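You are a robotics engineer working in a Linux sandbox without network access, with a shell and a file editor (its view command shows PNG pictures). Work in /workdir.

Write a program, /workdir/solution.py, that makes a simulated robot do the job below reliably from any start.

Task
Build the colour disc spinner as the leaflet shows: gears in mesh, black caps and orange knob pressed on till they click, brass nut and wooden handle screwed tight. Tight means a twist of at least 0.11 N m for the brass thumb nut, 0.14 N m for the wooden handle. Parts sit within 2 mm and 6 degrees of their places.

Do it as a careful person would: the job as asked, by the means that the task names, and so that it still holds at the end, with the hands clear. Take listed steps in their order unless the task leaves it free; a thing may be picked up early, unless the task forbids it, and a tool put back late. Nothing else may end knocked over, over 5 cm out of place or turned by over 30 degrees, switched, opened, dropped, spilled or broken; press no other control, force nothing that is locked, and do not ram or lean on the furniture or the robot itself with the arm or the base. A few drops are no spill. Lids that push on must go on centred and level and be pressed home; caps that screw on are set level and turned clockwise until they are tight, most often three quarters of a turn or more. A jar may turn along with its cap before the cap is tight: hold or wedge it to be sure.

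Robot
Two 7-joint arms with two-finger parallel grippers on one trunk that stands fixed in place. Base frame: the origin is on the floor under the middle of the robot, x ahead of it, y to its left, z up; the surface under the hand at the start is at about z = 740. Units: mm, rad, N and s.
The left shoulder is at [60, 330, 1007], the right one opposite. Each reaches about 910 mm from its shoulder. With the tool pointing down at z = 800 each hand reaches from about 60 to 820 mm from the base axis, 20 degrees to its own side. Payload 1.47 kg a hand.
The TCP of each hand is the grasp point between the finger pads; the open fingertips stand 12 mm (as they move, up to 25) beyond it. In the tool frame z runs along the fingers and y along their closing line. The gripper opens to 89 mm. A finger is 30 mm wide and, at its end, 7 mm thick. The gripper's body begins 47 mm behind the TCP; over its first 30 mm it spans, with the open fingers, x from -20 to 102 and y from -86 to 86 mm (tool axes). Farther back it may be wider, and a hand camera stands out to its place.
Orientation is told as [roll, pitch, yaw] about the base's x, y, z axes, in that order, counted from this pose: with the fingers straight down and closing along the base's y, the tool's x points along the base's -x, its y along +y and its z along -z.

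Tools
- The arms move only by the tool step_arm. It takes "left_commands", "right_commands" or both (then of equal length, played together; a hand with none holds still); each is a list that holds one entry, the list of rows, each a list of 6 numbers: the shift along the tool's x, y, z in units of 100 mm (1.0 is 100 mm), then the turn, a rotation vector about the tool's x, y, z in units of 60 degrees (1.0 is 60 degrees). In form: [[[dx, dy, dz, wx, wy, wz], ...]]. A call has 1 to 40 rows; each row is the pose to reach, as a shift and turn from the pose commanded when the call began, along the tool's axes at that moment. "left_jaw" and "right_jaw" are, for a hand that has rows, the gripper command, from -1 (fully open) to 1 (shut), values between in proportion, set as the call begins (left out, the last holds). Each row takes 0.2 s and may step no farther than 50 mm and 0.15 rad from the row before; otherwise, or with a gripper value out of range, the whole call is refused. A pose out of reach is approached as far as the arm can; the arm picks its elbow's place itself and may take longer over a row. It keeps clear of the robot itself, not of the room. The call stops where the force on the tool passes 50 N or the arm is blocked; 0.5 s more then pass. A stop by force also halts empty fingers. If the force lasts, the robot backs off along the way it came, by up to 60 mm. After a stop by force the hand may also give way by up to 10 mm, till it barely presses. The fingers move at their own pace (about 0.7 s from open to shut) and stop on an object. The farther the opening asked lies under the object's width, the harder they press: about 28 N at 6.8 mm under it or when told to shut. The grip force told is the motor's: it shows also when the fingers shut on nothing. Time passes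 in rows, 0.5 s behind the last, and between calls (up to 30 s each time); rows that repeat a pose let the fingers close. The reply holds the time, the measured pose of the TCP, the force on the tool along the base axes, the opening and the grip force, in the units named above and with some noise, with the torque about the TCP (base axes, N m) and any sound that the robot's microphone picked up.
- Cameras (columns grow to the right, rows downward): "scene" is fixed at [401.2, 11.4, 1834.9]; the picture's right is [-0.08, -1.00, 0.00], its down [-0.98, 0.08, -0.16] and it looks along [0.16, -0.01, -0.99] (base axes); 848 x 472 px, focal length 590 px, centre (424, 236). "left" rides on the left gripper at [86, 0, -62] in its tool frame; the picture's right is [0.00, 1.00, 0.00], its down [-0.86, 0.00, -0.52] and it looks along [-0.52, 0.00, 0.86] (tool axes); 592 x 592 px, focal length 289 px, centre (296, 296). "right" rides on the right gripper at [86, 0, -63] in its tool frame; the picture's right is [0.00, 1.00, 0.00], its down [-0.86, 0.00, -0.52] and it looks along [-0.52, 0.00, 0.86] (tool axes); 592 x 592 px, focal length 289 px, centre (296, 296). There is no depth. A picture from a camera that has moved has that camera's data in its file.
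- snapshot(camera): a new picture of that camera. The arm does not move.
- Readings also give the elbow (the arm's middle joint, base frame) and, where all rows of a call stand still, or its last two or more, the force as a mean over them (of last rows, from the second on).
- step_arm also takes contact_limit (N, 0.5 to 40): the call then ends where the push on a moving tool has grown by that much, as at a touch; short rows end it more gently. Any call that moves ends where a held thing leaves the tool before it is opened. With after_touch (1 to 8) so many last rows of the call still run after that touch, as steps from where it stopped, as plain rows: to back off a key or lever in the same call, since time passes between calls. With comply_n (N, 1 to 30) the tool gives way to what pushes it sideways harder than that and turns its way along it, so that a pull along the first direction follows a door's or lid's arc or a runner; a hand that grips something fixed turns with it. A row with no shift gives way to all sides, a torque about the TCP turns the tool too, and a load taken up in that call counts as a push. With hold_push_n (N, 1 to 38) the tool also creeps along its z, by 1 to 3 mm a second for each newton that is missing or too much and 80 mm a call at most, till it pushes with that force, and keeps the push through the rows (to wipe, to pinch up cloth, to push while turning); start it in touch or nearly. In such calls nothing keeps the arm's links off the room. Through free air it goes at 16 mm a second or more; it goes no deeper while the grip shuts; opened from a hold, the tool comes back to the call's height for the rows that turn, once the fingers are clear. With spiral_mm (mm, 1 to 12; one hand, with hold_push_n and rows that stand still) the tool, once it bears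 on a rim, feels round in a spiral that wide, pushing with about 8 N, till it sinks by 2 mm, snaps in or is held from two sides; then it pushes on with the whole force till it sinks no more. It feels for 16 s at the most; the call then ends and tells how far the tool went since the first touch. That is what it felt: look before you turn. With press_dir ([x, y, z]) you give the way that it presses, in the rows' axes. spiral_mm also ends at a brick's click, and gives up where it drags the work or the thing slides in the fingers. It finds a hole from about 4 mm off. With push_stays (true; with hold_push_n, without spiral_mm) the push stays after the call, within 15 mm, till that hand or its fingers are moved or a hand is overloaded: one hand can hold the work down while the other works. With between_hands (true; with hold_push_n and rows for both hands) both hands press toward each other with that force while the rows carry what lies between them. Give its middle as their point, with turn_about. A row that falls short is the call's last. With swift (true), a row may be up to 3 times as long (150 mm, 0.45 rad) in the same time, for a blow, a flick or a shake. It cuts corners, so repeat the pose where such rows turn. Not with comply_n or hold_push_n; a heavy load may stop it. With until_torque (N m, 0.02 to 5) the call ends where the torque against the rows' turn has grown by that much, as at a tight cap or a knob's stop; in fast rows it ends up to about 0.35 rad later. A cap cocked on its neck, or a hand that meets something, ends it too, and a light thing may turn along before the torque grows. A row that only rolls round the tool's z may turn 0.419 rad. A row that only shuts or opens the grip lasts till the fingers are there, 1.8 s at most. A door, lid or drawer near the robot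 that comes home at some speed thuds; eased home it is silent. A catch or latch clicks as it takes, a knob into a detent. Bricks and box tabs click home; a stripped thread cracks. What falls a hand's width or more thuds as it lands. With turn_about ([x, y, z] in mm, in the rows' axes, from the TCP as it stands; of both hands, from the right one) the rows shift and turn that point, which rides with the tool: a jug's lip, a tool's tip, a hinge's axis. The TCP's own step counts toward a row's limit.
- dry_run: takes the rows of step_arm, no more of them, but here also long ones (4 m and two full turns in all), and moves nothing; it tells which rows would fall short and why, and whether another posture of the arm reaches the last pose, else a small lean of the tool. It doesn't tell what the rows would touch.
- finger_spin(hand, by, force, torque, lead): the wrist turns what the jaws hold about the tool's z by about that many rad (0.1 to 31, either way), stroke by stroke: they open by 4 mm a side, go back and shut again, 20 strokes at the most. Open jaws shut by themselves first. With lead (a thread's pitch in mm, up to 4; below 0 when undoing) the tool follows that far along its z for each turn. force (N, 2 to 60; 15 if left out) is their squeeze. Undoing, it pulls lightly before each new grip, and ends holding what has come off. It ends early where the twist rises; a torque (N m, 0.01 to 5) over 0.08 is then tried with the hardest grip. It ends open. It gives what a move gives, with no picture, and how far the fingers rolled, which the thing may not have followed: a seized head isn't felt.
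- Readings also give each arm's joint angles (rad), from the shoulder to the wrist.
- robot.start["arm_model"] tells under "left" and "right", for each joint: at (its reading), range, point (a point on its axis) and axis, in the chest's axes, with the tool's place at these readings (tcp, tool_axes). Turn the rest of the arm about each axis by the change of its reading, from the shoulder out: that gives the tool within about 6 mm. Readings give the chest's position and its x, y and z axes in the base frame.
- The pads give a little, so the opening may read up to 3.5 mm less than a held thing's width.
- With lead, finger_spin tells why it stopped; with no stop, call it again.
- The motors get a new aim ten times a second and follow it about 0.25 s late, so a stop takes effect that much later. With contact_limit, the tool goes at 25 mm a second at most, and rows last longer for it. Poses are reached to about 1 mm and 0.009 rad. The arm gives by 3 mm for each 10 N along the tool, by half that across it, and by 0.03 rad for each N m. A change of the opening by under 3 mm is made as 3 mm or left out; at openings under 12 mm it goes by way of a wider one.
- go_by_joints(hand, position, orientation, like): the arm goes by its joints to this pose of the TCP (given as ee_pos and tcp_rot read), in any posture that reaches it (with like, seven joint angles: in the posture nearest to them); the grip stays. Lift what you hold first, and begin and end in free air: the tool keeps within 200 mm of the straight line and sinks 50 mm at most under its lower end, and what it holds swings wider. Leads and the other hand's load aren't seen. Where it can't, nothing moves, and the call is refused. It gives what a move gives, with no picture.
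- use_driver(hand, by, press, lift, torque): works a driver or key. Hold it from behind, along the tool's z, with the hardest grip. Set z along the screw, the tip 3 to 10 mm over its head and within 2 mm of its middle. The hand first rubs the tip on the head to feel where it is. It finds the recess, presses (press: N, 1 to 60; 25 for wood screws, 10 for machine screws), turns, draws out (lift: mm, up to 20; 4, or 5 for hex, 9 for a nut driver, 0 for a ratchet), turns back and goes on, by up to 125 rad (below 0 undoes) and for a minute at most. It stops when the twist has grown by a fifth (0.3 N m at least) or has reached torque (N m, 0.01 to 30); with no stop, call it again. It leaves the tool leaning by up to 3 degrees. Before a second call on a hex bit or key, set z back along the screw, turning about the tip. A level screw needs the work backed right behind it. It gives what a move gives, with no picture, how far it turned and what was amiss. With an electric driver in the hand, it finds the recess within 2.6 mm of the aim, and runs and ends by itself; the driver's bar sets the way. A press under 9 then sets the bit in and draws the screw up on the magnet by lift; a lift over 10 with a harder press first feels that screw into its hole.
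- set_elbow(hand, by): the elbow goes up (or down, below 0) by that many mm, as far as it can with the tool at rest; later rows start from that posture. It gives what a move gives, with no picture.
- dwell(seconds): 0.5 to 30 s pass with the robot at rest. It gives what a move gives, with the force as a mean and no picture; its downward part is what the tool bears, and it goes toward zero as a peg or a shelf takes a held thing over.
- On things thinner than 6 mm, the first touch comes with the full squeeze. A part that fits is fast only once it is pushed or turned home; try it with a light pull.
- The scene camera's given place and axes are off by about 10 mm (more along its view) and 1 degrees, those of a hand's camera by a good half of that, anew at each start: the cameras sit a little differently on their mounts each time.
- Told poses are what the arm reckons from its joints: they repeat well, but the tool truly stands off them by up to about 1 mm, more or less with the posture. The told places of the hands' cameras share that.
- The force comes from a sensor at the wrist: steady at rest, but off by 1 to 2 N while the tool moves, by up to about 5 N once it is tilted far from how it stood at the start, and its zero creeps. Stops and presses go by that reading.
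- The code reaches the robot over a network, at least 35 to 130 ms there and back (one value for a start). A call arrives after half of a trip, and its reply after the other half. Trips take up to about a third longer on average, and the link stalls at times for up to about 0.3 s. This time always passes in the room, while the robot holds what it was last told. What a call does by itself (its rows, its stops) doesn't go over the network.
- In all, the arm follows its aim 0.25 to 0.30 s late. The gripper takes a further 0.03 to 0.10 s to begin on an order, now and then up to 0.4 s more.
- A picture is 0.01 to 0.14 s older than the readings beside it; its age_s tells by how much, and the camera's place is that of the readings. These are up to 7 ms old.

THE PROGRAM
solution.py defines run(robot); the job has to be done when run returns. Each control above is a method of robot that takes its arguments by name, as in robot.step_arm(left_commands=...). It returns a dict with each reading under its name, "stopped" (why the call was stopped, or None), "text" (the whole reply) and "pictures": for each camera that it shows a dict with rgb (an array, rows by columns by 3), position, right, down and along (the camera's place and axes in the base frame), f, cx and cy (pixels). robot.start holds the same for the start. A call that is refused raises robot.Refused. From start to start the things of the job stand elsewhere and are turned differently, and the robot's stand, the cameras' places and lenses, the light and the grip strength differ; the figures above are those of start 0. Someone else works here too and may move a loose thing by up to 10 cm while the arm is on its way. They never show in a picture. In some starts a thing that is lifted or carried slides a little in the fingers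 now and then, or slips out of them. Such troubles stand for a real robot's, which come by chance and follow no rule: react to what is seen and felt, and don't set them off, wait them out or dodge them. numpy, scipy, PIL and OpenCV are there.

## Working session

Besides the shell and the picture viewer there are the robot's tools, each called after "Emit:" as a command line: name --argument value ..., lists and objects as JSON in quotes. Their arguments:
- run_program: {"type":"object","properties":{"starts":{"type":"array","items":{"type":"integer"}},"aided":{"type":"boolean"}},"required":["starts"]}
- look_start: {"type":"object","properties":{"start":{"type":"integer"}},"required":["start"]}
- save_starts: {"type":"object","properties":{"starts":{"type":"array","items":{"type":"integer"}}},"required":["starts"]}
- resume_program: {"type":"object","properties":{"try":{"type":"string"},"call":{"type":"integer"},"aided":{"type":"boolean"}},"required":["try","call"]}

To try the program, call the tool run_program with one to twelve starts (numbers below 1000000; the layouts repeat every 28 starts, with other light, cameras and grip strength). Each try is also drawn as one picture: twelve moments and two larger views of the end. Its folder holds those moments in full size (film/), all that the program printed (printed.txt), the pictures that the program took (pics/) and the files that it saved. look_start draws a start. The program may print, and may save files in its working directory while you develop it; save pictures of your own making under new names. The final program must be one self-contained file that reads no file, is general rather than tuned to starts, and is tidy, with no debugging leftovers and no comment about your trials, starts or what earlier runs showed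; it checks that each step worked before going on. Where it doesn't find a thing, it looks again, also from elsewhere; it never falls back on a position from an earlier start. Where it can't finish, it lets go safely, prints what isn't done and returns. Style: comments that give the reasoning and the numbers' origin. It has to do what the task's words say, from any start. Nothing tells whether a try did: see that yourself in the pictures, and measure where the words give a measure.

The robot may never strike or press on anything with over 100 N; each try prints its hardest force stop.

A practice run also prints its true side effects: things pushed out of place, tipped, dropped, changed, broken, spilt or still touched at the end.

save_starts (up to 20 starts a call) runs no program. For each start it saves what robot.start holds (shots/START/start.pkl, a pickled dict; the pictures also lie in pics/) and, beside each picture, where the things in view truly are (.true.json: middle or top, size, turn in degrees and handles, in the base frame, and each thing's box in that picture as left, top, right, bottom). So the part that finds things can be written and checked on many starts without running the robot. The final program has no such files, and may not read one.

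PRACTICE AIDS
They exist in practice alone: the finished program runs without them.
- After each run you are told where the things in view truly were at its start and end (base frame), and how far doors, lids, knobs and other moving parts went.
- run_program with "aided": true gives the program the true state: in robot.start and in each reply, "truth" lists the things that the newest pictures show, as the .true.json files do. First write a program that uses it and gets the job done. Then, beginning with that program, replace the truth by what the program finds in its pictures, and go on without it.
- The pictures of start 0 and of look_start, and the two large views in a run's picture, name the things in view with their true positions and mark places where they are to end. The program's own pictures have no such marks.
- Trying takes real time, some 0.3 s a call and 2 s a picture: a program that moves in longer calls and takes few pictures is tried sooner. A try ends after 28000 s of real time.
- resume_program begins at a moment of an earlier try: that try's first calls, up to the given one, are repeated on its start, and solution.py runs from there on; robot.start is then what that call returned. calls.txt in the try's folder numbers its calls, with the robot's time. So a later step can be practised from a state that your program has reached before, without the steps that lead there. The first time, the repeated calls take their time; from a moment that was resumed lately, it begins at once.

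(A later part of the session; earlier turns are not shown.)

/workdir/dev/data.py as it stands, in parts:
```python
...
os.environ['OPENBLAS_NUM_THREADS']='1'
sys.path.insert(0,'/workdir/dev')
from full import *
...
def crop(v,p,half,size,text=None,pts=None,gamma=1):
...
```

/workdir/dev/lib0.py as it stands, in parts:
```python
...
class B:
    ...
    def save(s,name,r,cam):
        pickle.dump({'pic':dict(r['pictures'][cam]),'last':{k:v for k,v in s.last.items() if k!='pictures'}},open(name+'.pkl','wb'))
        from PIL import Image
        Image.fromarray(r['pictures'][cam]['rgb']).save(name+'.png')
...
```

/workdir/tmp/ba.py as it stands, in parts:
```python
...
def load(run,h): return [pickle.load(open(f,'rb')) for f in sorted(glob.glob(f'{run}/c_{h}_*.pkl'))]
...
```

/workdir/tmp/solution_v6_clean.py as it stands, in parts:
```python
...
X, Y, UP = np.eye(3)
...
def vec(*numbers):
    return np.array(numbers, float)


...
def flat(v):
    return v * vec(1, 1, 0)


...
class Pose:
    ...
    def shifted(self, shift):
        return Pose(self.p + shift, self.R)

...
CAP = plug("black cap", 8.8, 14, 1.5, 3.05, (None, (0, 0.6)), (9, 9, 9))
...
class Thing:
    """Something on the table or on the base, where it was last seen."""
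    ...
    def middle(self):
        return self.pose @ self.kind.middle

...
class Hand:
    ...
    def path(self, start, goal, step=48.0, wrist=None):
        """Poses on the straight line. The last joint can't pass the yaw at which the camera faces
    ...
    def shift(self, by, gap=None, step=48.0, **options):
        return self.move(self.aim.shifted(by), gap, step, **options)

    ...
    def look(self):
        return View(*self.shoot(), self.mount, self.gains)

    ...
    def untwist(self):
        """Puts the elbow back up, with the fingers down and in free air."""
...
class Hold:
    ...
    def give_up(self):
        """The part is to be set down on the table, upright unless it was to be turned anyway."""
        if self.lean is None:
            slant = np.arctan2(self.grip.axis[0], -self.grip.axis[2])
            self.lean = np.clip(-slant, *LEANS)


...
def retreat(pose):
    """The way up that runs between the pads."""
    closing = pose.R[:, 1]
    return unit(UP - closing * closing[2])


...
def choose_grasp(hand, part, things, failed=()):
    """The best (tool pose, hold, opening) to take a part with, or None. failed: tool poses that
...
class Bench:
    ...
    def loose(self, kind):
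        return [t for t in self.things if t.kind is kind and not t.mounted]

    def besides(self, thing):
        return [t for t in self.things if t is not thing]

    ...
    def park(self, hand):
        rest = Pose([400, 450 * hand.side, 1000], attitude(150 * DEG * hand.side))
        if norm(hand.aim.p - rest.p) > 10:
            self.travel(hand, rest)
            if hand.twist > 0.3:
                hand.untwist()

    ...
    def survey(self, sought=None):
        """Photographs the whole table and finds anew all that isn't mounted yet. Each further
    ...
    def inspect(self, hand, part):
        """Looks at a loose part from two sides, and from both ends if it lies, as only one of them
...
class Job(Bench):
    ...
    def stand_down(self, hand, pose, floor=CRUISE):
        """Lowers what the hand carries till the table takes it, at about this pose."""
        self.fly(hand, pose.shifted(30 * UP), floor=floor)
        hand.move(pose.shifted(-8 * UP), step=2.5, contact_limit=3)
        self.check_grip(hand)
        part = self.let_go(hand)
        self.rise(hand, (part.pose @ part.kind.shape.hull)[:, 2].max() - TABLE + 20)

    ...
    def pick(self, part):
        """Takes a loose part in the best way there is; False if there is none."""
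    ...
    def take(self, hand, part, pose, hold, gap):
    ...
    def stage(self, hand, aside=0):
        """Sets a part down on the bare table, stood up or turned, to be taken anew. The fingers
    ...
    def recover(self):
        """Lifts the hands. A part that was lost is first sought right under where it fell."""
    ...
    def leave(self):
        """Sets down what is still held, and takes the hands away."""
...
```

Emit:
run_program --starts '[235,255,256,257,258,259,260,263,291]'

```text
start 235: the program ran to its end; ended at 1425 s after 597 calls; force stops 0; side effects: none; picture: runs/038_start235/film.png
truly, at the start (base frame, mm): spinner base middle [650.0, 43.0, 793.0], turned -168.0 degrees; short white spacer middle [651.0, 313.0, 761.0], turned -87.0 degrees; short white spacer middle [549.0, 190.0, 745.0], turned 10.0 degrees; tall grey spacer middle [707.0, 358.0, 766.0], turned 160.0 degrees; yellow double gear middle [713.0, 217.0, 771.0], turned 17.0 degrees; green pinion middle [531.0, 402.0, 756.0], turned -98.0 degrees; red crank gear middle [786.0, 334.0, 767.0], turned 160.0 degrees; rainbow disc middle [615.0, -165.0, 762.0], turned -58.0 degrees; black axle cap middle [723.0, -416.0, 747.0], turned 83.0 degrees; black axle cap middle [836.0, -242.0, 749.0], turned -172.0 degrees; orange crank knob middle [728.0, -340.0, 764.0], turned -18.0 degrees; brass thumb nut middle [619.0, -313.0, 763.0], turned 116.0 degrees; wooden handle middle [493.0, -378.0, 753.0], turned 48.0 degrees; gear parts board middle [694.0, 283.0, 748.0], turned -97.0 degrees; blue cloth middle [661.0, -508.0, 766.0], its own corners [[783.0, -505.0, 745.0], [676.0, -545.0, 745.0], [540.0, -535.0, 764.0], [673.0, -515.0, 792.0]], 20%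 lying open; grey tray middle [685.0, -535.0, 752.0], turned -180.0 degrees
truly, at the end (base frame, mm): spinner base middle [411.0, 2.0, 793.0], turned 96.0 degrees; short white spacer middle [402.0, 84.0, 767.0], turned -90.0 degrees; yellow double gear middle [408.0, 30.0, 787.0], turned -14.0 degrees; green pinion middle [402.0, 84.0, 803.0], turned -38.0 degrees; red crank gear middle [416.0, -33.0, 793.0], turned 7.0 degrees; rainbow disc middle [402.0, 85.0, 827.0], turned 53.0 degrees; black axle cap middle [415.0, -33.0, 810.0], turned -9.0 degrees; black axle cap middle [408.0, 30.0, 810.0], turned 125.0 degrees; orange crank knob middle [384.0, -37.0, 805.0], turned 96.0 degrees; brass thumb nut middle [402.0, 84.0, 843.0], turned -150.0 degrees; wooden handle middle [425.0, -119.0, 800.0], turned 168.0 degrees; disc parts board middle [678.0, -277.0, 748.0], turned -83.0 degrees; gear parts board middle [694.0, 283.0, 748.0], turned -97.0 degrees; blue cloth middle [661.0, -508.0, 766.0], its own corners [[783.0, -505.0, 745.0], [676.0, -545.0, 745.0], [540.0, -535.0, 764.0], [673.0, -515.0, 792.0]], 20% lying open; grey tray middle [685.0, -535.0, 752.0], turned -180.0 degrees; orange t-shirt middle [695.0, 555.0, 746.0], its own corners (two of the hem, then the upper outer ends) [[861.0, 679.0, 742.0], [528.0, 679.0, 742.0], [626.0, 576.0, 745.0], [763.0, 572.0, 745.0]], the middle of its top edge [695.0, 655.0, 746.0], 49% lying open
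base: the left hand was stopped on its way: stopped in row 19 (left hand): the held thing left the tool; the commanded pose is now the measured one
short white spacer on the long axle: the left hand was stopped on its way: stopped in row 12 (left hand): the held thing left the tool; the commanded pose is now the measured one
red crank gear on the first axle: it slipped out of the fingers
black cap on the middle axle: it slipped out of the fingers
The spinner is built.

start 255: the program ran to its end; ended at 903 s after 344 calls; force stops 0; side effects: none; picture: runs/038_start255/film.png
truly, at the start (base frame, mm): spinner base middle [597.0, 92.0, 793.0], turned -24.0 degrees; short white spacer middle [577.0, 264.0, 761.0], turned 50.0 degrees; short white spacer middle [528.0, 417.0, 761.0], turned 64.0 degrees; tall grey spacer middle [615.0, 451.0, 766.0], turned -45.0 degrees; yellow double gear middle [665.0, 293.0, 771.0], turned -91.0 degrees; green pinion middle [515.0, 267.0, 787.0], turned -111.0 degrees; red crank gear middle [723.0, 432.0, 767.0], turned 143.0 degrees; rainbow disc middle [660.0, -188.0, 763.0], turned -83.0 degrees; black axle cap middle [511.0, -175.0, 763.0], turned 86.0 degrees; black axle cap middle [739.0, -266.0, 763.0], turned 111.0 degrees; orange crank knob middle [646.0, -343.0, 764.0], turned -125.0 degrees; brass thumb nut middle [582.0, -337.0, 763.0], turned -101.0 degrees; wooden handle middle [543.0, -84.0, 753.0], turned -87.0 degrees; disc parts board middle [626.0, -233.0, 748.0], turned -83.0 degrees; gear parts board middle [616.0, 353.0, 748.0], turned -91.0 degrees; blue cloth middle [611.0, -459.0, 766.0], its own corners [[733.0, -455.0, 745.0], [625.0, -495.0, 745.0], [490.0, -485.0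, 764.0], [623.0, -465.0, 792.0]], 20% lying open
truly, at the end (base frame, mm): spinner base middle [369.0, -3.0, 793.0], turned 90.0 degrees; short white spacer middle [368.0, 80.0, 767.0], turned -3.0 degrees; yellow double gear middle [369.0, 26.0, 787.0], turned -65.0 degrees; green pinion middle [368.0, 80.0, 803.0], turned 99.0 degrees; red crank gear middle [369.0, -38.0, 793.0], turned 178.0 degrees; rainbow disc middle [368.0, 79.0, 827.0], turned 99.0 degrees; black axle cap middle [369.0, -38.0, 810.0], turned 138.0 degrees; black axle cap middle [369.0, 26.0, 810.0], turned -96.0 degrees; orange crank knob middle [401.0, -39.0, 805.0], turned 160.0 degrees; brass thumb nut middle [369.0, 80.0, 843.0], turned -73.0 degrees; wooden handle middle [369.0, -125.0, 800.0], turned 95.0 degrees; disc parts board middle [626.0, -233.0, 748.0], turned -83.0 degrees; gear parts board middle [616.0, 353.0, 748.0], turned -91.0 degrees; blue cloth middle [611.0, -459.0, 766.0], its own corners [[733.0, -455.0, 745.0], [625.0, -495.0, 745.0], [490.0, -485.0, 764.0], [623.0, -465.0, 792.0]], 20% lying open; grey tray middle [635.0, -485.0, 752.0], turned 180.0 degrees
The spinner is built.

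start 256: the program ran to its end; ended at 1280 s after 503 calls; force stops 0; side effects: none; picture: runs/038_start256/film.png
truly, at the start (base frame, mm): spinner base middle [647.0, 15.0, 793.0], turned 14.0 degrees; short white spacer middle [784.0, 309.0, 750.0], turned 71.0 degrees; short white spacer middle [627.0, 265.0, 761.0], turned -135.0 degrees; tall grey spacer middle [669.0, 180.0, 766.0], turned 45.0 degrees; yellow double gear middle [754.0, 218.0, 771.0], turned 102.0 degrees; green pinion middle [573.0, 455.0, 760.0], turned -175.0 degrees; red crank gear middle [686.0, 389.0, 767.0], turned -96.0 degrees; rainbow disc middle [731.0, -269.0, 763.0], turned -161.0 degrees; black axle cap middle [560.0, -354.0, 747.0], turned -23.0 degrees; black axle cap middle [578.0, -234.0, 763.0], turned -83.0 degrees; orange crank knob middle [621.0, -274.0, 764.0], turned -176.0 degrees; brass thumb nut middle [533.0, -300.0, 747.0], turned -94.0 degrees; wooden handle middle [801.0, -415.0, 753.0], turned -84.0 degrees
truly, at the end (base frame, mm): spinner base middle [399.0, -1.0, 793.0], turned 90.0 degrees; short white spacer middle [399.0, 82.0, 767.0], turned -63.0 degrees; yellow double gear middle [399.0, 27.0, 787.0], turned 55.0 degrees; green pinion middle [399.0, 82.0, 803.0], turned -15.0 degrees; red crank gear middle [400.0, -36.0, 793.0], turned -5.0 degrees; rainbow disc middle [399.0, 82.0, 827.0], turned -106.0 degrees; black axle cap middle [399.0, -36.0, 810.0], turned 37.0 degrees; black axle cap middle [399.0, 27.0, 810.0], turned -4.0 degrees; orange crank knob middle [368.0, -33.0, 805.0], turned -48.0 degrees; brass thumb nut middle [399.0, 82.0, 843.0], turned -88.0 degrees; wooden handle middle [399.0, -123.0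, 800.0], turned 68.0 degrees; gear parts board middle [644.0, 289.0, 748.0], turned -89.0 degrees; disc parts board middle [680.0, -288.0, 748.0], turned -90.0 degrees; blue cloth middle [661.0, -530.0, 765.0], its own corners [[783.0, -525.0, 745.0], [676.0, -566.0, 745.0], [544.0, -563.0, 760.0], [673.0, -537.0, 793.0]], 20% lying open; grey tray middle [686.0, -557.0, 752.0], turned -180.0 degrees; orange t-shirt middle [695.0, 555.0, 746.0], its own corners (two of the hem, then the upper outer ends) [[861.0, 679.0, 742.0], [528.0, 679.0, 742.0], [626.0, 576.0, 745.0], [763.0, 572.0, 745.0]], the middle of its top edge [695.0, 655.0, 746.0], 49% lying open
The spinner is built.

start 257: the program ran to its end; ended at 1078 s after 410 calls; force stops 0; side effects: none; picture: runs/038_start257/film.png
truly, at the start (base frame, mm): spinner base middle [557.0, -93.0, 793.0], turned -3.0 degrees; short white spacer middle [624.0, 191.0, 761.0], turned -104.0 degrees; short white spacer middle [556.0, 193.0, 761.0], turned -149.0 degrees; tall grey spacer middle [760.0, 106.0, 750.0], turned -89.0 degrees; yellow double gear middle [669.0, 79.0, 769.0], turned 85.0 degrees; green pinion middle [560.0, 289.0, 787.0], turned 79.0 degrees; red crank gear middle [664.0, 283.0, 767.0], turned 76.0 degrees; rainbow disc middle [675.0, -336.0, 763.0], turned -83.0 degrees; black axle cap middle [559.0, -340.0, 763.0], turned 158.0 degrees; black axle cap middle [556.0, -224.0, 747.0], turned -72.0 degrees; orange crank knob middle [666.0, -432.0, 764.0], turned 144.0 degrees; brass thumb nut middle [710.0, -417.0, 763.0], turned -150.0 degrees; wooden handle middle [746.0, -481.0, 769.0], turned 39.0 degrees; disc parts board middle [640.0, -381.0, 748.0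], turned -83.0 degrees; gear parts board middle [632.0, 203.0, 748.0], turned -90.0 degrees; blue cloth middle [611.0, -609.0, 766.0], its own corners [[733.0, -605.0, 745.0], [625.0, -645.0, 745.0], [490.0, -635.0, 764.0], [623.0, -615.0, 792.0]], 20% lying open
truly, at the end (base frame, mm): spinner base middle [384.0, 0.0, 793.0], turned 91.0 degrees; short white spacer middle [383.0, 82.0, 767.0], turned -73.0 degrees; yellow double gear middle [384.0, 28.0, 787.0], turned -45.0 degrees; green pinion middle [383.0, 83.0, 803.0], turned 8.0 degrees; red crank gear middle [385.0, -35.0, 793.0], turned 0.0 degrees; rainbow disc middle [382.0, 82.0, 827.0], turned 7.0 degrees; black axle cap middle [384.0, 28.0, 810.0], turned -95.0 degrees; black axle cap middle [385.0, -35.0, 810.0], turned -106.0 degrees; orange crank knob middle [353.0, -35.0, 805.0], turned 110.0 degrees; brass thumb nut middle [383.0, 83.0, 843.0], turned -42.0 degrees; wooden handle middle [386.0, -122.0, 800.0], turned -58.0 degrees; gear parts board middle [632.0, 203.0, 748.0], turned -90.0 degrees; disc parts board middle [640.0, -381.0, 748.0], turned -83.0 degrees; orange t-shirt middle [645.0, 455.0, 746.0], its own corners (two of the hem, then the upper outer ends) [[811.0, 579.0, 742.0], [479.0, 579.0, 742.0], [576.0, 476.0, 745.0], [714.0, 471.0, 745.0]], the middle of its top edge [645.0, 555.0, 746.0], 49% lying open; blue cloth middle [611.0, -609.0, 766.0], its own corners [[733.0, -605.0, 745.0], [625.0, -645.0, 745.0], [490.0, -635.0, 764.0], [623.0, -615.0, 792.0]], 20% lying open
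The spinner is built.

start 258: the program ran to its end; ended at 1055 s after 403 calls; force stops 0; side effects: none; picture: runs/038_start258/film.png
truly, at the start (base frame, mm): spinner base middle [602.0, -141.0, 793.0], turned 13.0 degrees; short white spacer middle [544.0, 281.0, 745.0], turned -18.0 degrees; short white spacer middle [566.0, 204.0, 750.0], turned 119.0 degrees; tall grey spacer middle [644.0, 296.0, 766.0], turned 107.0 degrees; yellow double gear middle [692.0, 96.0, 771.0], turned -62.0 degrees; green pinion middle [503.0, 81.0, 755.0], turned 75.0 degrees; red crank gear middle [743.0, 264.0, 767.0], turned -37.0 degrees; rainbow disc middle [714.0, -349.0, 763.0], turned -89.0 degrees; black axle cap middle [526.0, -313.0, 747.0], turned -114.0 degrees; black axle cap middle [568.0, -399.0, 763.0], turned 142.0 degrees; orange crank knob middle [577.0, -459.0, 764.0], turned 122.0 degrees; brass thumb nut middle [689.0, -484.0, 763.0], turned 97.0 degrees; wooden handle middle [550.0, -501.0, 753.0], turned -154.0 degrees
truly, at the end (base frame, mm): spinner base middle [343.0, 1.0, 793.0], turned 89.0 degrees; short white spacer middle [344.0, 84.0, 767.0], turned 90.0 degrees; yellow double gear middle [344.0, 29.0, 787.0], turned -57.0 degrees; green pinion middle [344.0, 84.0, 803.0], turned 146.0 degrees; red crank gear middle [343.0, -34.0, 793.0], turned -9.0 degrees; rainbow disc middle [344.0, 84.0, 827.0], turned -34.0 degrees; black axle cap middle [343.0, -34.0, 810.0], turned -124.0 degrees; black axle cap middle [343.0, 29.0, 810.0], turned -80.0 degrees; orange crank knob middle [311.0, -29.0, 805.0], turned 8.0 degrees; brass thumb nut middle [344.0, 84.0, 843.0], turned -123.0 degrees; wooden handle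 middle [342.0, -121.0, 800.0], turned -85.0 degrees; gear parts board middle [687.0, 193.0, 748.0], turned -90.0 degrees; disc parts board middle [675.0, -390.0, 748.0], turned -89.0 degrees; orange t-shirt middle [695.0, 455.0, 746.0], its own corners (two of the hem, then the upper outer ends) [[861.0, 579.0, 742.0], [528.0, 579.0, 742.0], [626.0, 476.0, 745.0], [763.0, 472.0, 745.0]], the middle of its top edge [695.0, 555.0, 746.0], 49% lying open
The spinner is built.

start 259: the program ran to its end; ended at 1193 s after 493 calls; force stops 0; side effects: none; picture: runs/038_start259/film.png
truly, at the start (base frame, mm): spinner base middle [618.0, -5.0, 793.0], turned -154.0 degrees; short white spacer middle [655.0, 324.0, 761.0], turned 14.0 degrees; short white spacer middle [822.0, 206.0, 745.0], turned -129.0 degrees; tall grey spacer middle [628.0, 409.0, 766.0], turned 100.0 degrees; yellow double gear middle [697.0, 219.0, 771.0], turned -100.0 degrees; green pinion middle [528.0, 413.0, 755.0], turned 88.0 degrees; red crank gear middle [755.0, 382.0, 767.0], turned 96.0 degrees; rainbow disc middle [764.0, -226.0, 763.0], turned -178.0 degrees; black axle cap middle [695.0, -366.0, 763.0], turned 176.0 degrees; black axle cap middle [596.0, -420.0, 749.0], turned 7.0 degrees; orange crank knob middle [689.0, -425.0, 748.0], turned -86.0 degrees; brass thumb nut middle [592.0, -326.0, 763.0], turned 51.0 degrees; wooden handle middle [779.0, -331.0, 769.0], turned -165.0 degrees; gear parts board middle [685.0, 300.0, 748.0], turned -94.0 degrees; disc parts board middle [680.0, -288.0, 748.0], turned -90.0 degrees
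truly, at the end (base frame, mm): spinner base middle [399.0, -1.0, 793.0], turned 91.0 degrees; short white spacer middle [398.0, 81.0, 767.0], turned 74.0 degrees; yellow double gear middle [398.0, 27.0, 787.0], turned -109.0 degrees; green pinion middle [397.0, 82.0, 803.0], turned 74.0 degrees; red crank gear middle [399.0, -36.0, 793.0], turned -11.0 degrees; rainbow disc middle [397.0, 82.0, 827.0], turned 162.0 degrees; black axle cap middle [398.0, 27.0, 810.0], turned -30.0 degrees; black axle cap middle [399.0, -36.0, 810.0], turned -148.0 degrees; orange crank knob middle [368.0, -30.0, 805.0], turned 111.0 degrees; brass thumb nut middle [398.0, 81.0, 843.0], turned -170.0 degrees; wooden handle middle [400.0, -123.0, 800.0], turned -161.0 degrees; gear parts board middle [665.0, 302.0, 748.0], turned -94.0 degrees; disc parts board middle [680.0, -288.0, 748.0], turned -90.0 degrees; blue cloth middle [662.0, -530.0, 766.0], its own corners [[784.0, -521.0, 745.0], [678.0, -566.0, 745.0], [543.0, -562.0, 764.0], [675.0, -536.0, 792.0]], 20% lying open; grey tray middle [688.0, -557.0, 752.0], turned -178.0 degrees; orange t-shirt middle [695.0, 555.0, 746.0], its own corners (two of the hem, then the upper outer ends) [[861.0, 679.0, 742.0], [528.0, 679.0, 742.0], [626.0, 576.0, 745.0], [763.0, 572.0, 745.0]], the middle of its top edge [695.0, 655.0, 746.0], 49% lying open
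The spinner is built.

start 260: the program ran to its end; ended at 1171 s after 470 calls; force stops 0; side effects: none; picture: runs/038_start260/film.png
truly, at the start (base frame, mm): spinner base middle [568.0, -42.0, 793.0], turned -87.0 degrees; short white spacer middle [565.0, 323.0, 761.0], turned -90.0 degrees; short white spacer middle [506.0, 272.0, 750.0], turned -86.0 degrees; tall grey spacer middle [770.0, 245.0, 750.0], turned -86.0 degrees; yellow double gear middle [705.0, 151.0, 771.0], turned -118.0 degrees; green pinion middle [459.0, 339.0, 756.0], turned 91.0 degrees; red crank gear middle [653.0, 300.0, 767.0], turned -30.0 degrees; rainbow disc middle [693.0, -292.0, 763.0], turned 3.0 degrees; black axle cap middle [569.0, -423.0, 763.0], turned -135.0 degrees; black axle cap middle [493.0, -330.0, 747.0], turned -170.0 degrees; orange crank knob middle [722.0, -426.0, 764.0], turned 47.0 degrees; brass thumb nut middle [493.0, -269.0, 747.0], turned 71.0 degrees; wooden handle middle [470.0, -453.0, 753.0], turned -130.0 degrees; gear parts board middle [630.0, 238.0, 748.0], turned -90.0 degrees; disc parts board middle [633.0, -340.0, 748.0], turned -95.0 degrees
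truly, at the end (base frame, mm): spinner base middle [384.0, -1.0, 793.0], turned 90.0 degrees; short white spacer middle [384.0, 82.0, 767.0], turned -105.0 degrees; yellow double gear middle [385.0, 28.0, 787.0], turned -85.0 degrees; green pinion middle [384.0, 82.0, 803.0], turned 144.0 degrees; red crank gear middle [385.0, -36.0, 793.0], turned -9.0 degrees; rainbow disc middle [384.0, 82.0, 827.0], turned 145.0 degrees; black axle cap middle [384.0, 28.0, 810.0], turned -42.0 degrees; black axle cap middle [384.0, -36.0, 810.0], turned -107.0 degrees; orange crank knob middle [353.0, -30.0, 805.0], turned 57.0 degrees; brass thumb nut middle [384.0, 82.0, 843.0], turned -174.0 degrees; wooden handle middle [385.0, -123.0, 800.0], turned 143.0 degrees; gear parts board middle [630.0, 238.0, 748.0], turned -90.0 degrees; disc parts board middle [633.0, -340.0, 748.0], turned -95.0 degrees; orange t-shirt middle [645.0, 505.0, 746.0], its own corners (two of the hem, then the upper outer ends) [[811.0, 629.0, 742.0], [478.0, 629.0, 742.0], [576.0, 526.0, 745.0], [713.0, 522.0, 745.0]], the middle of its top edge [645.0, 605.0, 746.0], 49% lying open; blue cloth middle [611.0, -558.0, 766.0], its own corners [[733.0, -555.0, 745.0], [626.0, -595.0, 745.0], [490.0, -585.0, 764.0], [623.0, -565.0, 792.0]], 20% lying open; grey tray middle [635.0, -585.0, 752.0], turned -180.0 degrees
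The spinner is built.

start 263: the program ran to its end; ended at 1409 s after 625 calls; force stops 0; side effects: none; picture: runs/038_start263/film.png
truly, at the start (base frame, mm): spinner base middle [650.0, 43.0, 793.0], turned -168.0 degrees; short white spacer middle [651.0, 313.0, 761.0], turned -87.0 degrees; short white spacer middle [549.0, 190.0, 745.0], turned 10.0 degrees; tall grey spacer middle [707.0, 358.0, 766.0], turned 160.0 degrees; yellow double gear middle [713.0, 217.0, 771.0], turned 17.0 degrees; green pinion middle [531.0, 402.0, 756.0], turned -98.0 degrees; red crank gear middle [786.0, 334.0, 767.0], turned 160.0 degrees; rainbow disc middle [615.0, -165.0, 762.0], turned -58.0 degrees; black axle cap middle [723.0, -416.0, 747.0], turned 83.0 degrees; black axle cap middle [836.0, -242.0, 749.0], turned -172.0 degrees; orange crank knob middle [728.0, -340.0, 764.0], turned -18.0 degrees; brass thumb nut middle [619.0, -313.0, 763.0], turned 116.0 degrees; wooden handle middle [493.0, -378.0, 753.0], turned 48.0 degrees; gear parts board middle [694.0, 283.0, 748.0], turned -97.0 degrees; disc parts board middle [678.0, -277.0, 748.0], turned -83.0 degrees
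truly, at the end (base frame, mm): spinner base middle [398.0, -2.0, 793.0], turned 89.0 degrees; short white spacer middle [399.0, 81.0, 767.0], turned -102.0 degrees; yellow double gear middle [399.0, 27.0, 787.0], turned 24.0 degrees; green pinion middle [399.0, 81.0, 803.0], turned -45.0 degrees; red crank gear middle [398.0, -37.0, 793.0], turned -5.0 degrees; rainbow disc middle [399.0, 81.0, 827.0], turned -134.0 degrees; black axle cap middle [398.0, -37.0, 810.0], turned 6.0 degrees; black axle cap middle [399.0, 27.0, 810.0], turned -100.0 degrees; orange crank knob middle [366.0, -34.0, 805.0], turned -49.0 degrees; brass thumb nut middle [399.0, 81.0, 843.0], turned -176.0 degrees; wooden handle middle [397.0, -124.0, 800.0], turned 126.0 degrees; disc parts board middle [678.0, -277.0, 748.0], turned -83.0 degrees; gear parts board middle [694.0, 283.0, 748.0], turned -97.0 degrees; blue cloth middle [661.0, -508.0, 766.0], its own corners [[783.0, -505.0, 745.0], [676.0, -545.0, 745.0], [540.0, -535.0, 764.0], [673.0, -515.0, 792.0]], 20% lying open; grey tray middle [685.0, -535.0, 752.0], turned -180.0 degrees; orange t-shirt middle [695.0, 555.0, 746.0], its own corners (two of the hem, then the upper outer ends) [[861.0, 679.0, 742.0], [528.0, 679.0, 742.0], [626.0, 576.0, 745.0], [763.0, 572.0, 745.0]], the middle of its top edge [695.0, 655.0, 746.0], 49% lying open
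wooden handle on the stud: the right hand was stopped on its way: stopped in row 10 (right hand): the held thing left the tool; the commanded pose is now the measured one
wooden handle on the stud: the right hand was stopped on its way: stopped in row 18 (right hand): the held thing left the tool; the commanded pose is now the measured one
red crank gear on the first axle: the fingers shut to 0 mm instead of 24 mm
red crank gear on the first axle: it isn't at [786. 334. 766.]
red crank gear on the first axle: it has slid by 7 mm in the fingers
black cap on the middle axle: the right hand was stopped on its way: stopped in row 5 (right hand): the held thing left the tool; the commanded pose is now the measured one
The spinner is built.

start 291: the program ran to its end; ended at 1212 s after 469 calls; force stops 0; side effects: none; picture: runs/038_start291/film.png
truly, at the start (base frame, mm): spinner base middle [650.0, 43.0, 793.0], turned -168.0 degrees; short white spacer middle [651.0, 313.0, 761.0], turned -87.0 degrees; short white spacer middle [549.0, 190.0, 745.0], turned 10.0 degrees; tall grey spacer middle [707.0, 358.0, 766.0], turned 160.0 degrees; yellow double gear middle [713.0, 217.0, 771.0], turned 17.0 degrees; green pinion middle [531.0, 402.0, 756.0], turned -98.0 degrees; red crank gear middle [786.0, 334.0, 767.0], turned 160.0 degrees; rainbow disc middle [615.0, -165.0, 762.0], turned -58.0 degrees; black axle cap middle [723.0, -416.0, 747.0], turned 83.0 degrees; black axle cap middle [836.0, -242.0, 749.0], turned -172.0 degrees; orange crank knob middle [728.0, -340.0, 764.0], turned -18.0 degrees; brass thumb nut middle [619.0, -313.0, 763.0], turned 116.0 degrees; wooden handle middle [493.0, -378.0, 753.0], turned 48.0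 degrees; blue cloth middle [661.0, -508.0, 766.0], its own corners [[783.0, -505.0, 745.0], [676.0, -545.0, 745.0], [540.0, -535.0, 764.0], [673.0, -515.0, 792.0]], 20% lying open; grey tray middle [685.0, -535.0, 752.0], turned -180.0 degrees; gear parts board middle [694.0, 283.0, 748.0], turned -97.0 degrees
truly, at the end (base frame, mm): spinner base middle [398.0, 1.0, 793.0], turned 90.0 degrees; short white spacer middle [398.0, 83.0, 767.0], turned -170.0 degrees; yellow double gear middle [398.0, 29.0, 787.0], turned -19.0 degrees; green pinion middle [398.0, 83.0, 803.0], turned -53.0 degrees; red crank gear middle [398.0, -34.0, 793.0], turned -178.0 degrees; rainbow disc middle [398.0, 83.0, 827.0], turned 127.0 degrees; black axle cap middle [398.0, -34.0, 810.0], turned -4.0 degrees; black axle cap middle [398.0, 29.0, 810.0], turned -41.0 degrees; orange crank knob middle [430.0, -33.0, 805.0], turned -94.0 degrees; brass thumb nut middle [398.0, 83.0, 843.0], turned 137.0 degrees; wooden handle middle [398.0, -121.0, 800.0], turned 35.0 degrees; disc parts board middle [678.0, -277.0, 748.0], turned -83.0 degrees; gear parts board middle [694.0, 283.0, 748.0], turned -97.0 degrees; blue cloth middle [661.0, -508.0, 766.0], its own corners [[783.0, -505.0, 745.0], [676.0, -545.0, 745.0], [540.0, -535.0, 764.0], [673.0, -515.0, 792.0]], 20% lying open; grey tray middle [685.0, -535.0, 752.0], turned -180.0 degrees; orange t-shirt middle [695.0, 555.0, 746.0], its own corners (two of the hem, then the upper outer ends) [[861.0, 679.0, 742.0], [528.0, 679.0, 742.0], [626.0, 576.0, 745.0], [763.0, 572.0, 745.0]], the middle of its top edge [695.0, 655.0, 746.0], 49% lying open
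The spinner is built.
```

```bash
cd /workdir; python3 - <<'E'
import glob,json,numpy as np
for r in sorted(glob.glob('runs/038_start*')):
    far=[]
    for f in sorted(glob.glob(r+'/pics/*.json')):
        if 'true' in f or 'scene' in f: continue
        j=json.load(open(f));p=j['position']
        if p[0]>790 and abs(p[1])>200 and p[1]<0: far.append((f.split('/')[-1][:3],[round(x) for x in p]))
    print(r,len(glob.glob(r+'/pics/*.png')),far[:10])
E
python3 - <<'E'
from PIL import Image
import glob
fs=sorted(glob.glob('/workdir/runs/038_start*/film.png'))
W=Image.new('RGB',(640*3,360*3))
for i,f in enumerate(fs):
    im=Image.open(f); W.paste(im.crop((0,620,640,980)),(i%3*640,i//3*360))
W.save('/workdir/tmp/ends038.png'); print(fs)
E
cat dev/xb.sh
```

```text
runs/038_start235 168 [('458', [846, -245, 921])]
runs/038_start255 87 [('278', [802, -343, 884])]
runs/038_start256 133 [('075', [864, -407, 944]), ('122', [864, -407, 917]), ('129', [881, -369, 893]), ('475', [800, -350, 916]), ('477', [805, -224, 895])]
runs/038_start257 101 []
runs/038_start258 100 []
runs/038_start259 130 [('082', [795, -394, 933]), ('494', [809, -272, 940])]
runs/038_start260 111 [('395', [799, -491, 884]), ('401', [797, -494, 878])]
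runs/038_start263 173 [('494', [844, -245, 922]), ('532', [848, -326, 904]), ('539', [865, -308, 909])]
runs/038_start291 109 [('361', [846, -245, 921])]
['/workdir/runs/038_start235/film.png', '/workdir/runs/038_start255/film.png', '/workdir/runs/038_start256/film.png', '/workdir/runs/038_start257/film.png', '/workdir/runs/038_start258/film.png', '/workdir/runs/038_start259/film.png', '/workdir/runs/038_start260/film.png', '/workdir/runs/038_start263/film.png', '/workdir/runs/038_start291/film.png']
#!/bin/bash
cd /workdir; cat src/[1-5]* dev/x2.py - > solution.py
```

View /workdir/tmp/ends038.png

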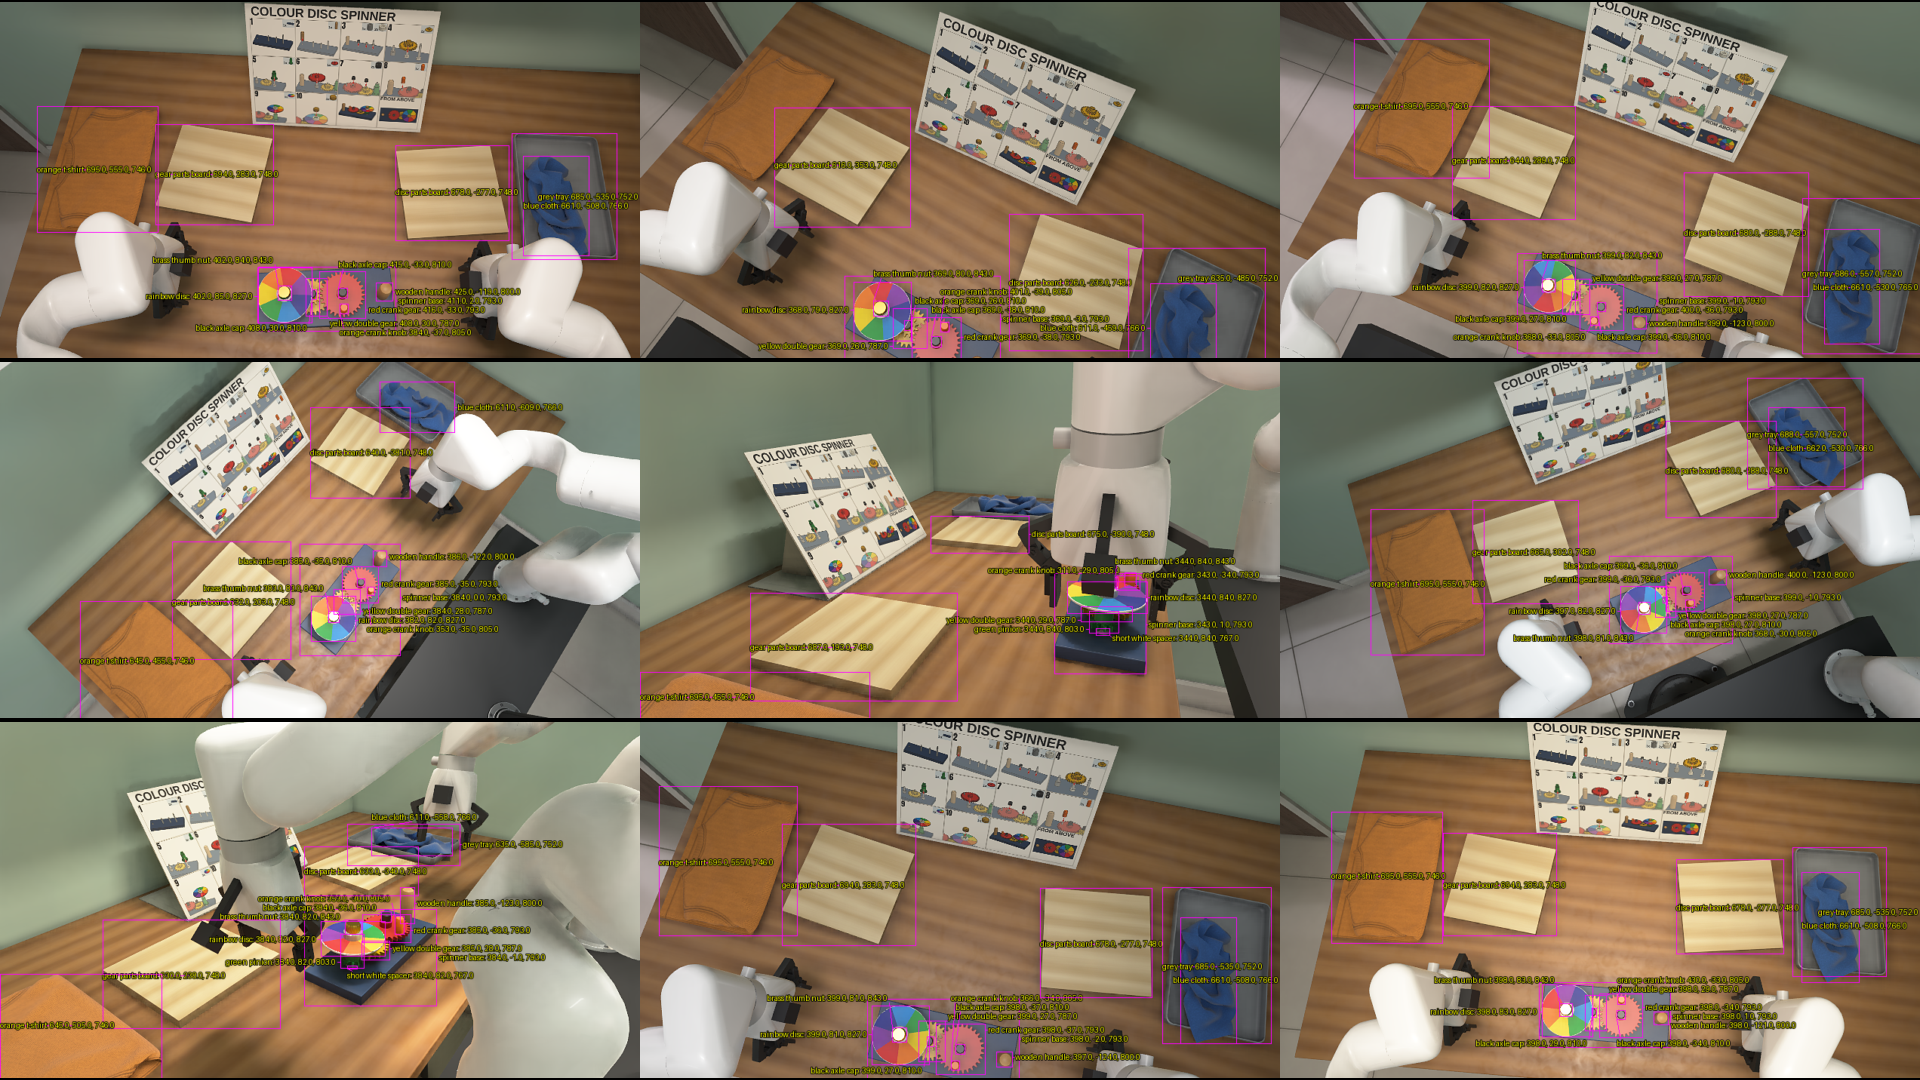

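View /workdir/runs/038_start235/film.png

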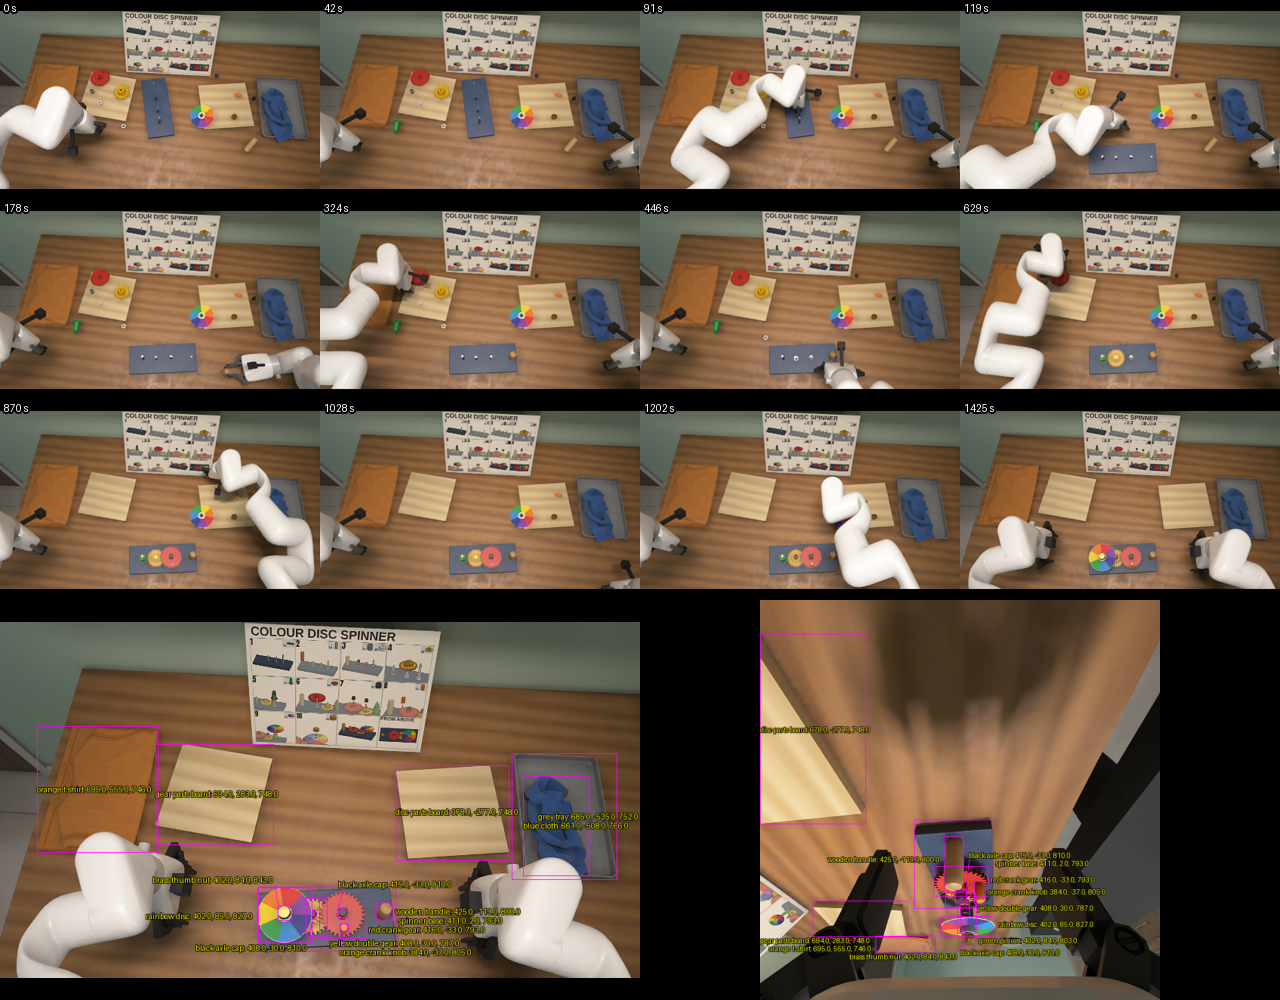

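```bash
cd /workdir; cp tmp/solution_v6_clean.py dev/v6.py; cat > solution.py <<'E'
import sys
sys.path.insert(0, '/workdir/dev')
from v6 import *
def caps(job): return [np.round(t['centre']).tolist() for t in job.link.readings.get('truth') or [] if 'cap' in t['name']]
def run(robot):
    job = Job(robot)
    for h in job.hands: h.untwist()
    job.survey()
    hand = job.hands[1]
    try:
        cap = max(job.loose(CAP), key=lambda t: t.middle[0])
        job.inspect(hand, cap)
        others = job.besides(cap)
        for x in (925, 920, 915, 910):
            delta = vec(x, -276, 0) - flat(cap.middle)
            ghost = Thing(CAP, cap.pose.shifted(delta), 1)
            g = choose_grasp(hand, ghost, others + [Thing(t.kind, t.pose.shifted(delta), 1) for t in others])
            if g: break
        pose, hold, gap = g
        print('set-up target', ghost.middle.round(), 'from', cap.middle.round())
        job.take(hand, cap, pose.shifted(-delta), hold, gap)
        hand.shift(45 * retreat(pose), step=10)
        job.stand_down(hand, pose.shifted(2 * UP))
    except Exception as e:
        print('set-up failed', repr(e)); return
    job.park(hand)
    job.things = [job.base]; job.stale = True
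    for i in range(4):
        try:
            if job.stale: job.survey(CAP)
            cap = max(job.loose(CAP), key=lambda t: t.middle[0])
            print('found', cap.middle.round(), round(cap.score, 2), 'true', caps(job))
            ok = job.pick(cap)
            print('pick', ok, cap.middle.round(1), round(cap.score, 2), 'gap', hand.gap)
            if not ok: break
            hand.hold.give_up(); job.stage(hand); print('staged', cap.middle.round()); break
        except Trouble as t:
            print('trouble', t); job.recover()
    job.leave(); hand.look()
E
python3 -c "import solution;print('ok')"
```

```text
ok
```

Emit:
run_program --starts '[291,263,235]' --aided true

```text
start 291: the program ran to its end; ended at 448 s after 182 calls; force stops 0; side effects: none; picture: runs/039_start291/film.png
truly, at the start (base frame, mm): spinner base middle [650.0, 43.0, 793.0], turned -168.0 degrees; short white spacer middle [651.0, 313.0, 761.0], turned -87.0 degrees; short white spacer middle [549.0, 190.0, 745.0], turned 10.0 degrees; tall grey spacer middle [707.0, 358.0, 766.0], turned 160.0 degrees; yellow double gear middle [713.0, 217.0, 771.0], turned 17.0 degrees; green pinion middle [531.0, 402.0, 756.0], turned -98.0 degrees; red crank gear middle [786.0, 334.0, 767.0], turned 160.0 degrees; rainbow disc middle [615.0, -165.0, 762.0], turned -58.0 degrees; black axle cap middle [723.0, -416.0, 747.0], turned 83.0 degrees; black axle cap middle [836.0, -242.0, 749.0], turned -172.0 degrees; orange crank knob middle [728.0, -340.0, 764.0], turned -18.0 degrees; brass thumb nut middle [619.0, -313.0, 763.0], turned 116.0 degrees; wooden handle middle [493.0, -378.0, 753.0], turned 48.0 degrees; blue cloth middle [661.0, -508.0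, 766.0], its own corners [[783.0, -505.0, 745.0], [676.0, -545.0, 745.0], [540.0, -535.0, 764.0], [673.0, -515.0, 792.0]], 20% lying open; grey tray middle [685.0, -535.0, 752.0], turned -180.0 degrees; gear parts board middle [694.0, 283.0, 748.0], turned -97.0 degrees
truly, at the end (base frame, mm): spinner base middle [650.0, 43.0, 793.0], turned -168.0 degrees; short white spacer middle [651.0, 313.0, 761.0], turned -87.0 degrees; short white spacer middle [549.0, 190.0, 745.0], turned 10.0 degrees; tall grey spacer middle [707.0, 358.0, 766.0], turned 160.0 degrees; yellow double gear middle [713.0, 217.0, 771.0], turned 17.0 degrees; green pinion middle [531.0, 402.0, 756.0], turned -98.0 degrees; red crank gear middle [786.0, 334.0, 767.0], turned 160.0 degrees; rainbow disc middle [615.0, -165.0, 762.0], turned -58.0 degrees; black axle cap middle [327.0, -265.0, 749.0], turned 10.0 degrees; black axle cap middle [926.0, -276.0, 749.0], turned -171.0 degrees; orange crank knob middle [728.0, -340.0, 764.0], turned -18.0 degrees; brass thumb nut middle [619.0, -313.0, 763.0], turned 116.0 degrees; wooden handle middle [493.0, -378.0, 753.0], turned 48.0 degrees; blue cloth middle [661.0, -508.0, 766.0], its own corners [[783.0, -505.0, 745.0], [676.0, -545.0, 745.0], [540.0, -535.0, 764.0], [673.0, -515.0, 792.0]], 20% lying open; grey tray middle [685.0, -535.0, 752.0], turned -180.0 degrees; orange t-shirt middle [695.0, 555.0, 746.0], its own corners (two of the hem, then the upper outer ends) [[861.0, 679.0, 742.0], [528.0, 679.0, 742.0], [626.0, 576.0, 745.0], [763.0, 572.0, 745.0]], the middle of its top edge [695.0, 655.0, 746.0], 49% lying open
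set-up target [ 925. -276.  749.] from [ 836. -242.  749.]
found [ 723. -417.  747.] 0.6 true [[723.0, -416.0, 747.0], [926.0, -276.0, 749.0]]
trouble it isn't at [ 723. -417.  747.]
found [ 722. -416.  747.] 0.57 true [[723.0, -416.0, 747.0], [926.0, -276.0, 749.0]]
pick True [ 723.2 -416.3  747.3] 0.53 gap 17.6
staged [ 325. -261.  750.]

start 263: the program ran to its end; ended at 292 s after 130 calls; force stops 0; side effects: none; picture: runs/039_start263/film.png
truly, at the start (base frame, mm): spinner base middle [650.0, 43.0, 793.0], turned -168.0 degrees; short white spacer middle [651.0, 313.0, 761.0], turned -87.0 degrees; short white spacer middle [549.0, 190.0, 745.0], turned 10.0 degrees; tall grey spacer middle [707.0, 358.0, 766.0], turned 160.0 degrees; yellow double gear middle [713.0, 217.0, 771.0], turned 17.0 degrees; green pinion middle [531.0, 402.0, 756.0], turned -98.0 degrees; red crank gear middle [786.0, 334.0, 767.0], turned 160.0 degrees; rainbow disc middle [615.0, -165.0, 762.0], turned -58.0 degrees; black axle cap middle [723.0, -416.0, 747.0], turned 83.0 degrees; black axle cap middle [836.0, -242.0, 749.0], turned -172.0 degrees; orange crank knob middle [728.0, -340.0, 764.0], turned -18.0 degrees; brass thumb nut middle [619.0, -313.0, 763.0], turned 116.0 degrees; wooden handle middle [493.0, -378.0, 753.0], turned 48.0 degrees; gear parts board middle [694.0, 283.0, 748.0], turned -97.0 degrees; disc parts board middle [678.0, -277.0, 748.0], turned -83.0 degrees
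truly, at the end (base frame, mm): spinner base middle [650.0, 43.0, 793.0], turned -168.0 degrees; short white spacer middle [651.0, 313.0, 761.0], turned -87.0 degrees; short white spacer middle [549.0, 190.0, 745.0], turned 10.0 degrees; tall grey spacer middle [707.0, 358.0, 766.0], turned 160.0 degrees; yellow double gear middle [713.0, 217.0, 771.0], turned 17.0 degrees; green pinion middle [531.0, 402.0, 756.0], turned -98.0 degrees; red crank gear middle [786.0, 334.0, 767.0], turned 160.0 degrees; rainbow disc middle [615.0, -165.0, 762.0], turned -58.0 degrees; black axle cap middle [326.0, -263.0, 749.0], turned 10.0 degrees; black axle cap middle [926.0, -276.0, 749.0], turned -171.0 degrees; orange crank knob middle [728.0, -340.0, 764.0], turned -18.0 degrees; brass thumb nut middle [619.0, -313.0, 763.0], turned 116.0 degrees; wooden handle middle [493.0, -378.0, 753.0], turned 48.0 degrees; blue cloth middle [661.0, -508.0, 766.0], its own corners [[783.0, -505.0, 745.0], [676.0, -545.0, 745.0], [540.0, -535.0, 764.0], [673.0, -515.0, 792.0]], 20% lying open; grey tray middle [685.0, -535.0, 752.0], turned -180.0 degrees; orange t-shirt middle [695.0, 555.0, 746.0], its own corners (two of the hem, then the upper outer ends) [[861.0, 679.0, 742.0], [528.0, 679.0, 742.0], [626.0, 576.0, 745.0], [763.0, 572.0, 745.0]], the middle of its top edge [695.0, 655.0, 746.0], 49% lying open
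set-up target [ 925. -276.  749.] from [ 836. -242.  749.]
found [ 722. -416.  747.] 0.6 true [[723.0, -416.0, 747.0], [926.0, -276.0, 749.0]]
pick True [ 722.8 -416.3  747.2] 0.52 gap 17.6
staged [ 325. -260.  750.]

start 235: the program ran to its end; ended at 312 s after 131 calls; force stops 0; side effects: none; picture: runs/039_start235/film.png
truly, at the start (base frame, mm): spinner base middle [650.0, 43.0, 793.0], turned -168.0 degrees; short white spacer middle [651.0, 313.0, 761.0], turned -87.0 degrees; short white spacer middle [549.0, 190.0, 745.0], turned 10.0 degrees; tall grey spacer middle [707.0, 358.0, 766.0], turned 160.0 degrees; yellow double gear middle [713.0, 217.0, 771.0], turned 17.0 degrees; green pinion middle [531.0, 402.0, 756.0], turned -98.0 degrees; red crank gear middle [786.0, 334.0, 767.0], turned 160.0 degrees; rainbow disc middle [615.0, -165.0, 762.0], turned -58.0 degrees; black axle cap middle [723.0, -416.0, 747.0], turned 83.0 degrees; black axle cap middle [836.0, -242.0, 749.0], turned -172.0 degrees; orange crank knob middle [728.0, -340.0, 764.0], turned -18.0 degrees; brass thumb nut middle [619.0, -313.0, 763.0], turned 116.0 degrees; wooden handle middle [493.0, -378.0, 753.0], turned 48.0 degrees; gear parts board middle [694.0, 283.0, 748.0], turned -97.0 degrees; blue cloth middle [661.0, -508.0, 766.0], its own corners [[783.0, -505.0, 745.0], [676.0, -545.0, 745.0], [540.0, -535.0, 764.0], [673.0, -515.0, 792.0]], 20% lying open; grey tray middle [685.0, -535.0, 752.0], turned -180.0 degrees
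truly, at the end (base frame, mm): spinner base middle [650.0, 43.0, 793.0], turned -168.0 degrees; short white spacer middle [651.0, 313.0, 761.0], turned -87.0 degrees; short white spacer middle [549.0, 190.0, 745.0], turned 10.0 degrees; tall grey spacer middle [707.0, 358.0, 766.0], turned 160.0 degrees; yellow double gear middle [713.0, 217.0, 771.0], turned 17.0 degrees; green pinion middle [531.0, 402.0, 756.0], turned -98.0 degrees; red crank gear middle [786.0, 334.0, 767.0], turned 160.0 degrees; rainbow disc middle [615.0, -165.0, 762.0], turned -58.0 degrees; black axle cap middle [723.0, -416.0, 747.0], turned 83.0 degrees; black axle cap middle [325.0, -261.0, 749.0], turned -78.0 degrees; orange crank knob middle [728.0, -340.0, 764.0], turned -18.0 degrees; brass thumb nut middle [619.0, -313.0, 763.0], turned 116.0 degrees; wooden handle middle [493.0, -378.0, 753.0], turned 48.0 degrees; blue cloth middle [661.0, -508.0, 766.0], its own corners [[783.0, -505.0, 745.0], [676.0, -545.0, 745.0], [540.0, -535.0, 764.0], [673.0, -515.0, 792.0]], 20% lying open; grey tray middle [685.0, -535.0, 752.0], turned -180.0 degrees; orange t-shirt middle [695.0, 555.0, 746.0], its own corners (two of the hem, then the upper outer ends) [[861.0, 679.0, 742.0], [528.0, 679.0, 742.0], [626.0, 576.0, 745.0], [763.0, 572.0, 745.0]], the middle of its top edge [695.0, 655.0, 746.0], 49% lying open
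set-up target [ 925. -276.  748.] from [ 835. -241.  748.]
found [ 925. -279.  749.] 0.34 true [[723.0, -416.0, 747.0], [926.0, -277.0, 749.0]]
pick True [ 925.9 -276.6  748.7] 0.66 gap 14.4
staged [ 326. -260.  750.]
```

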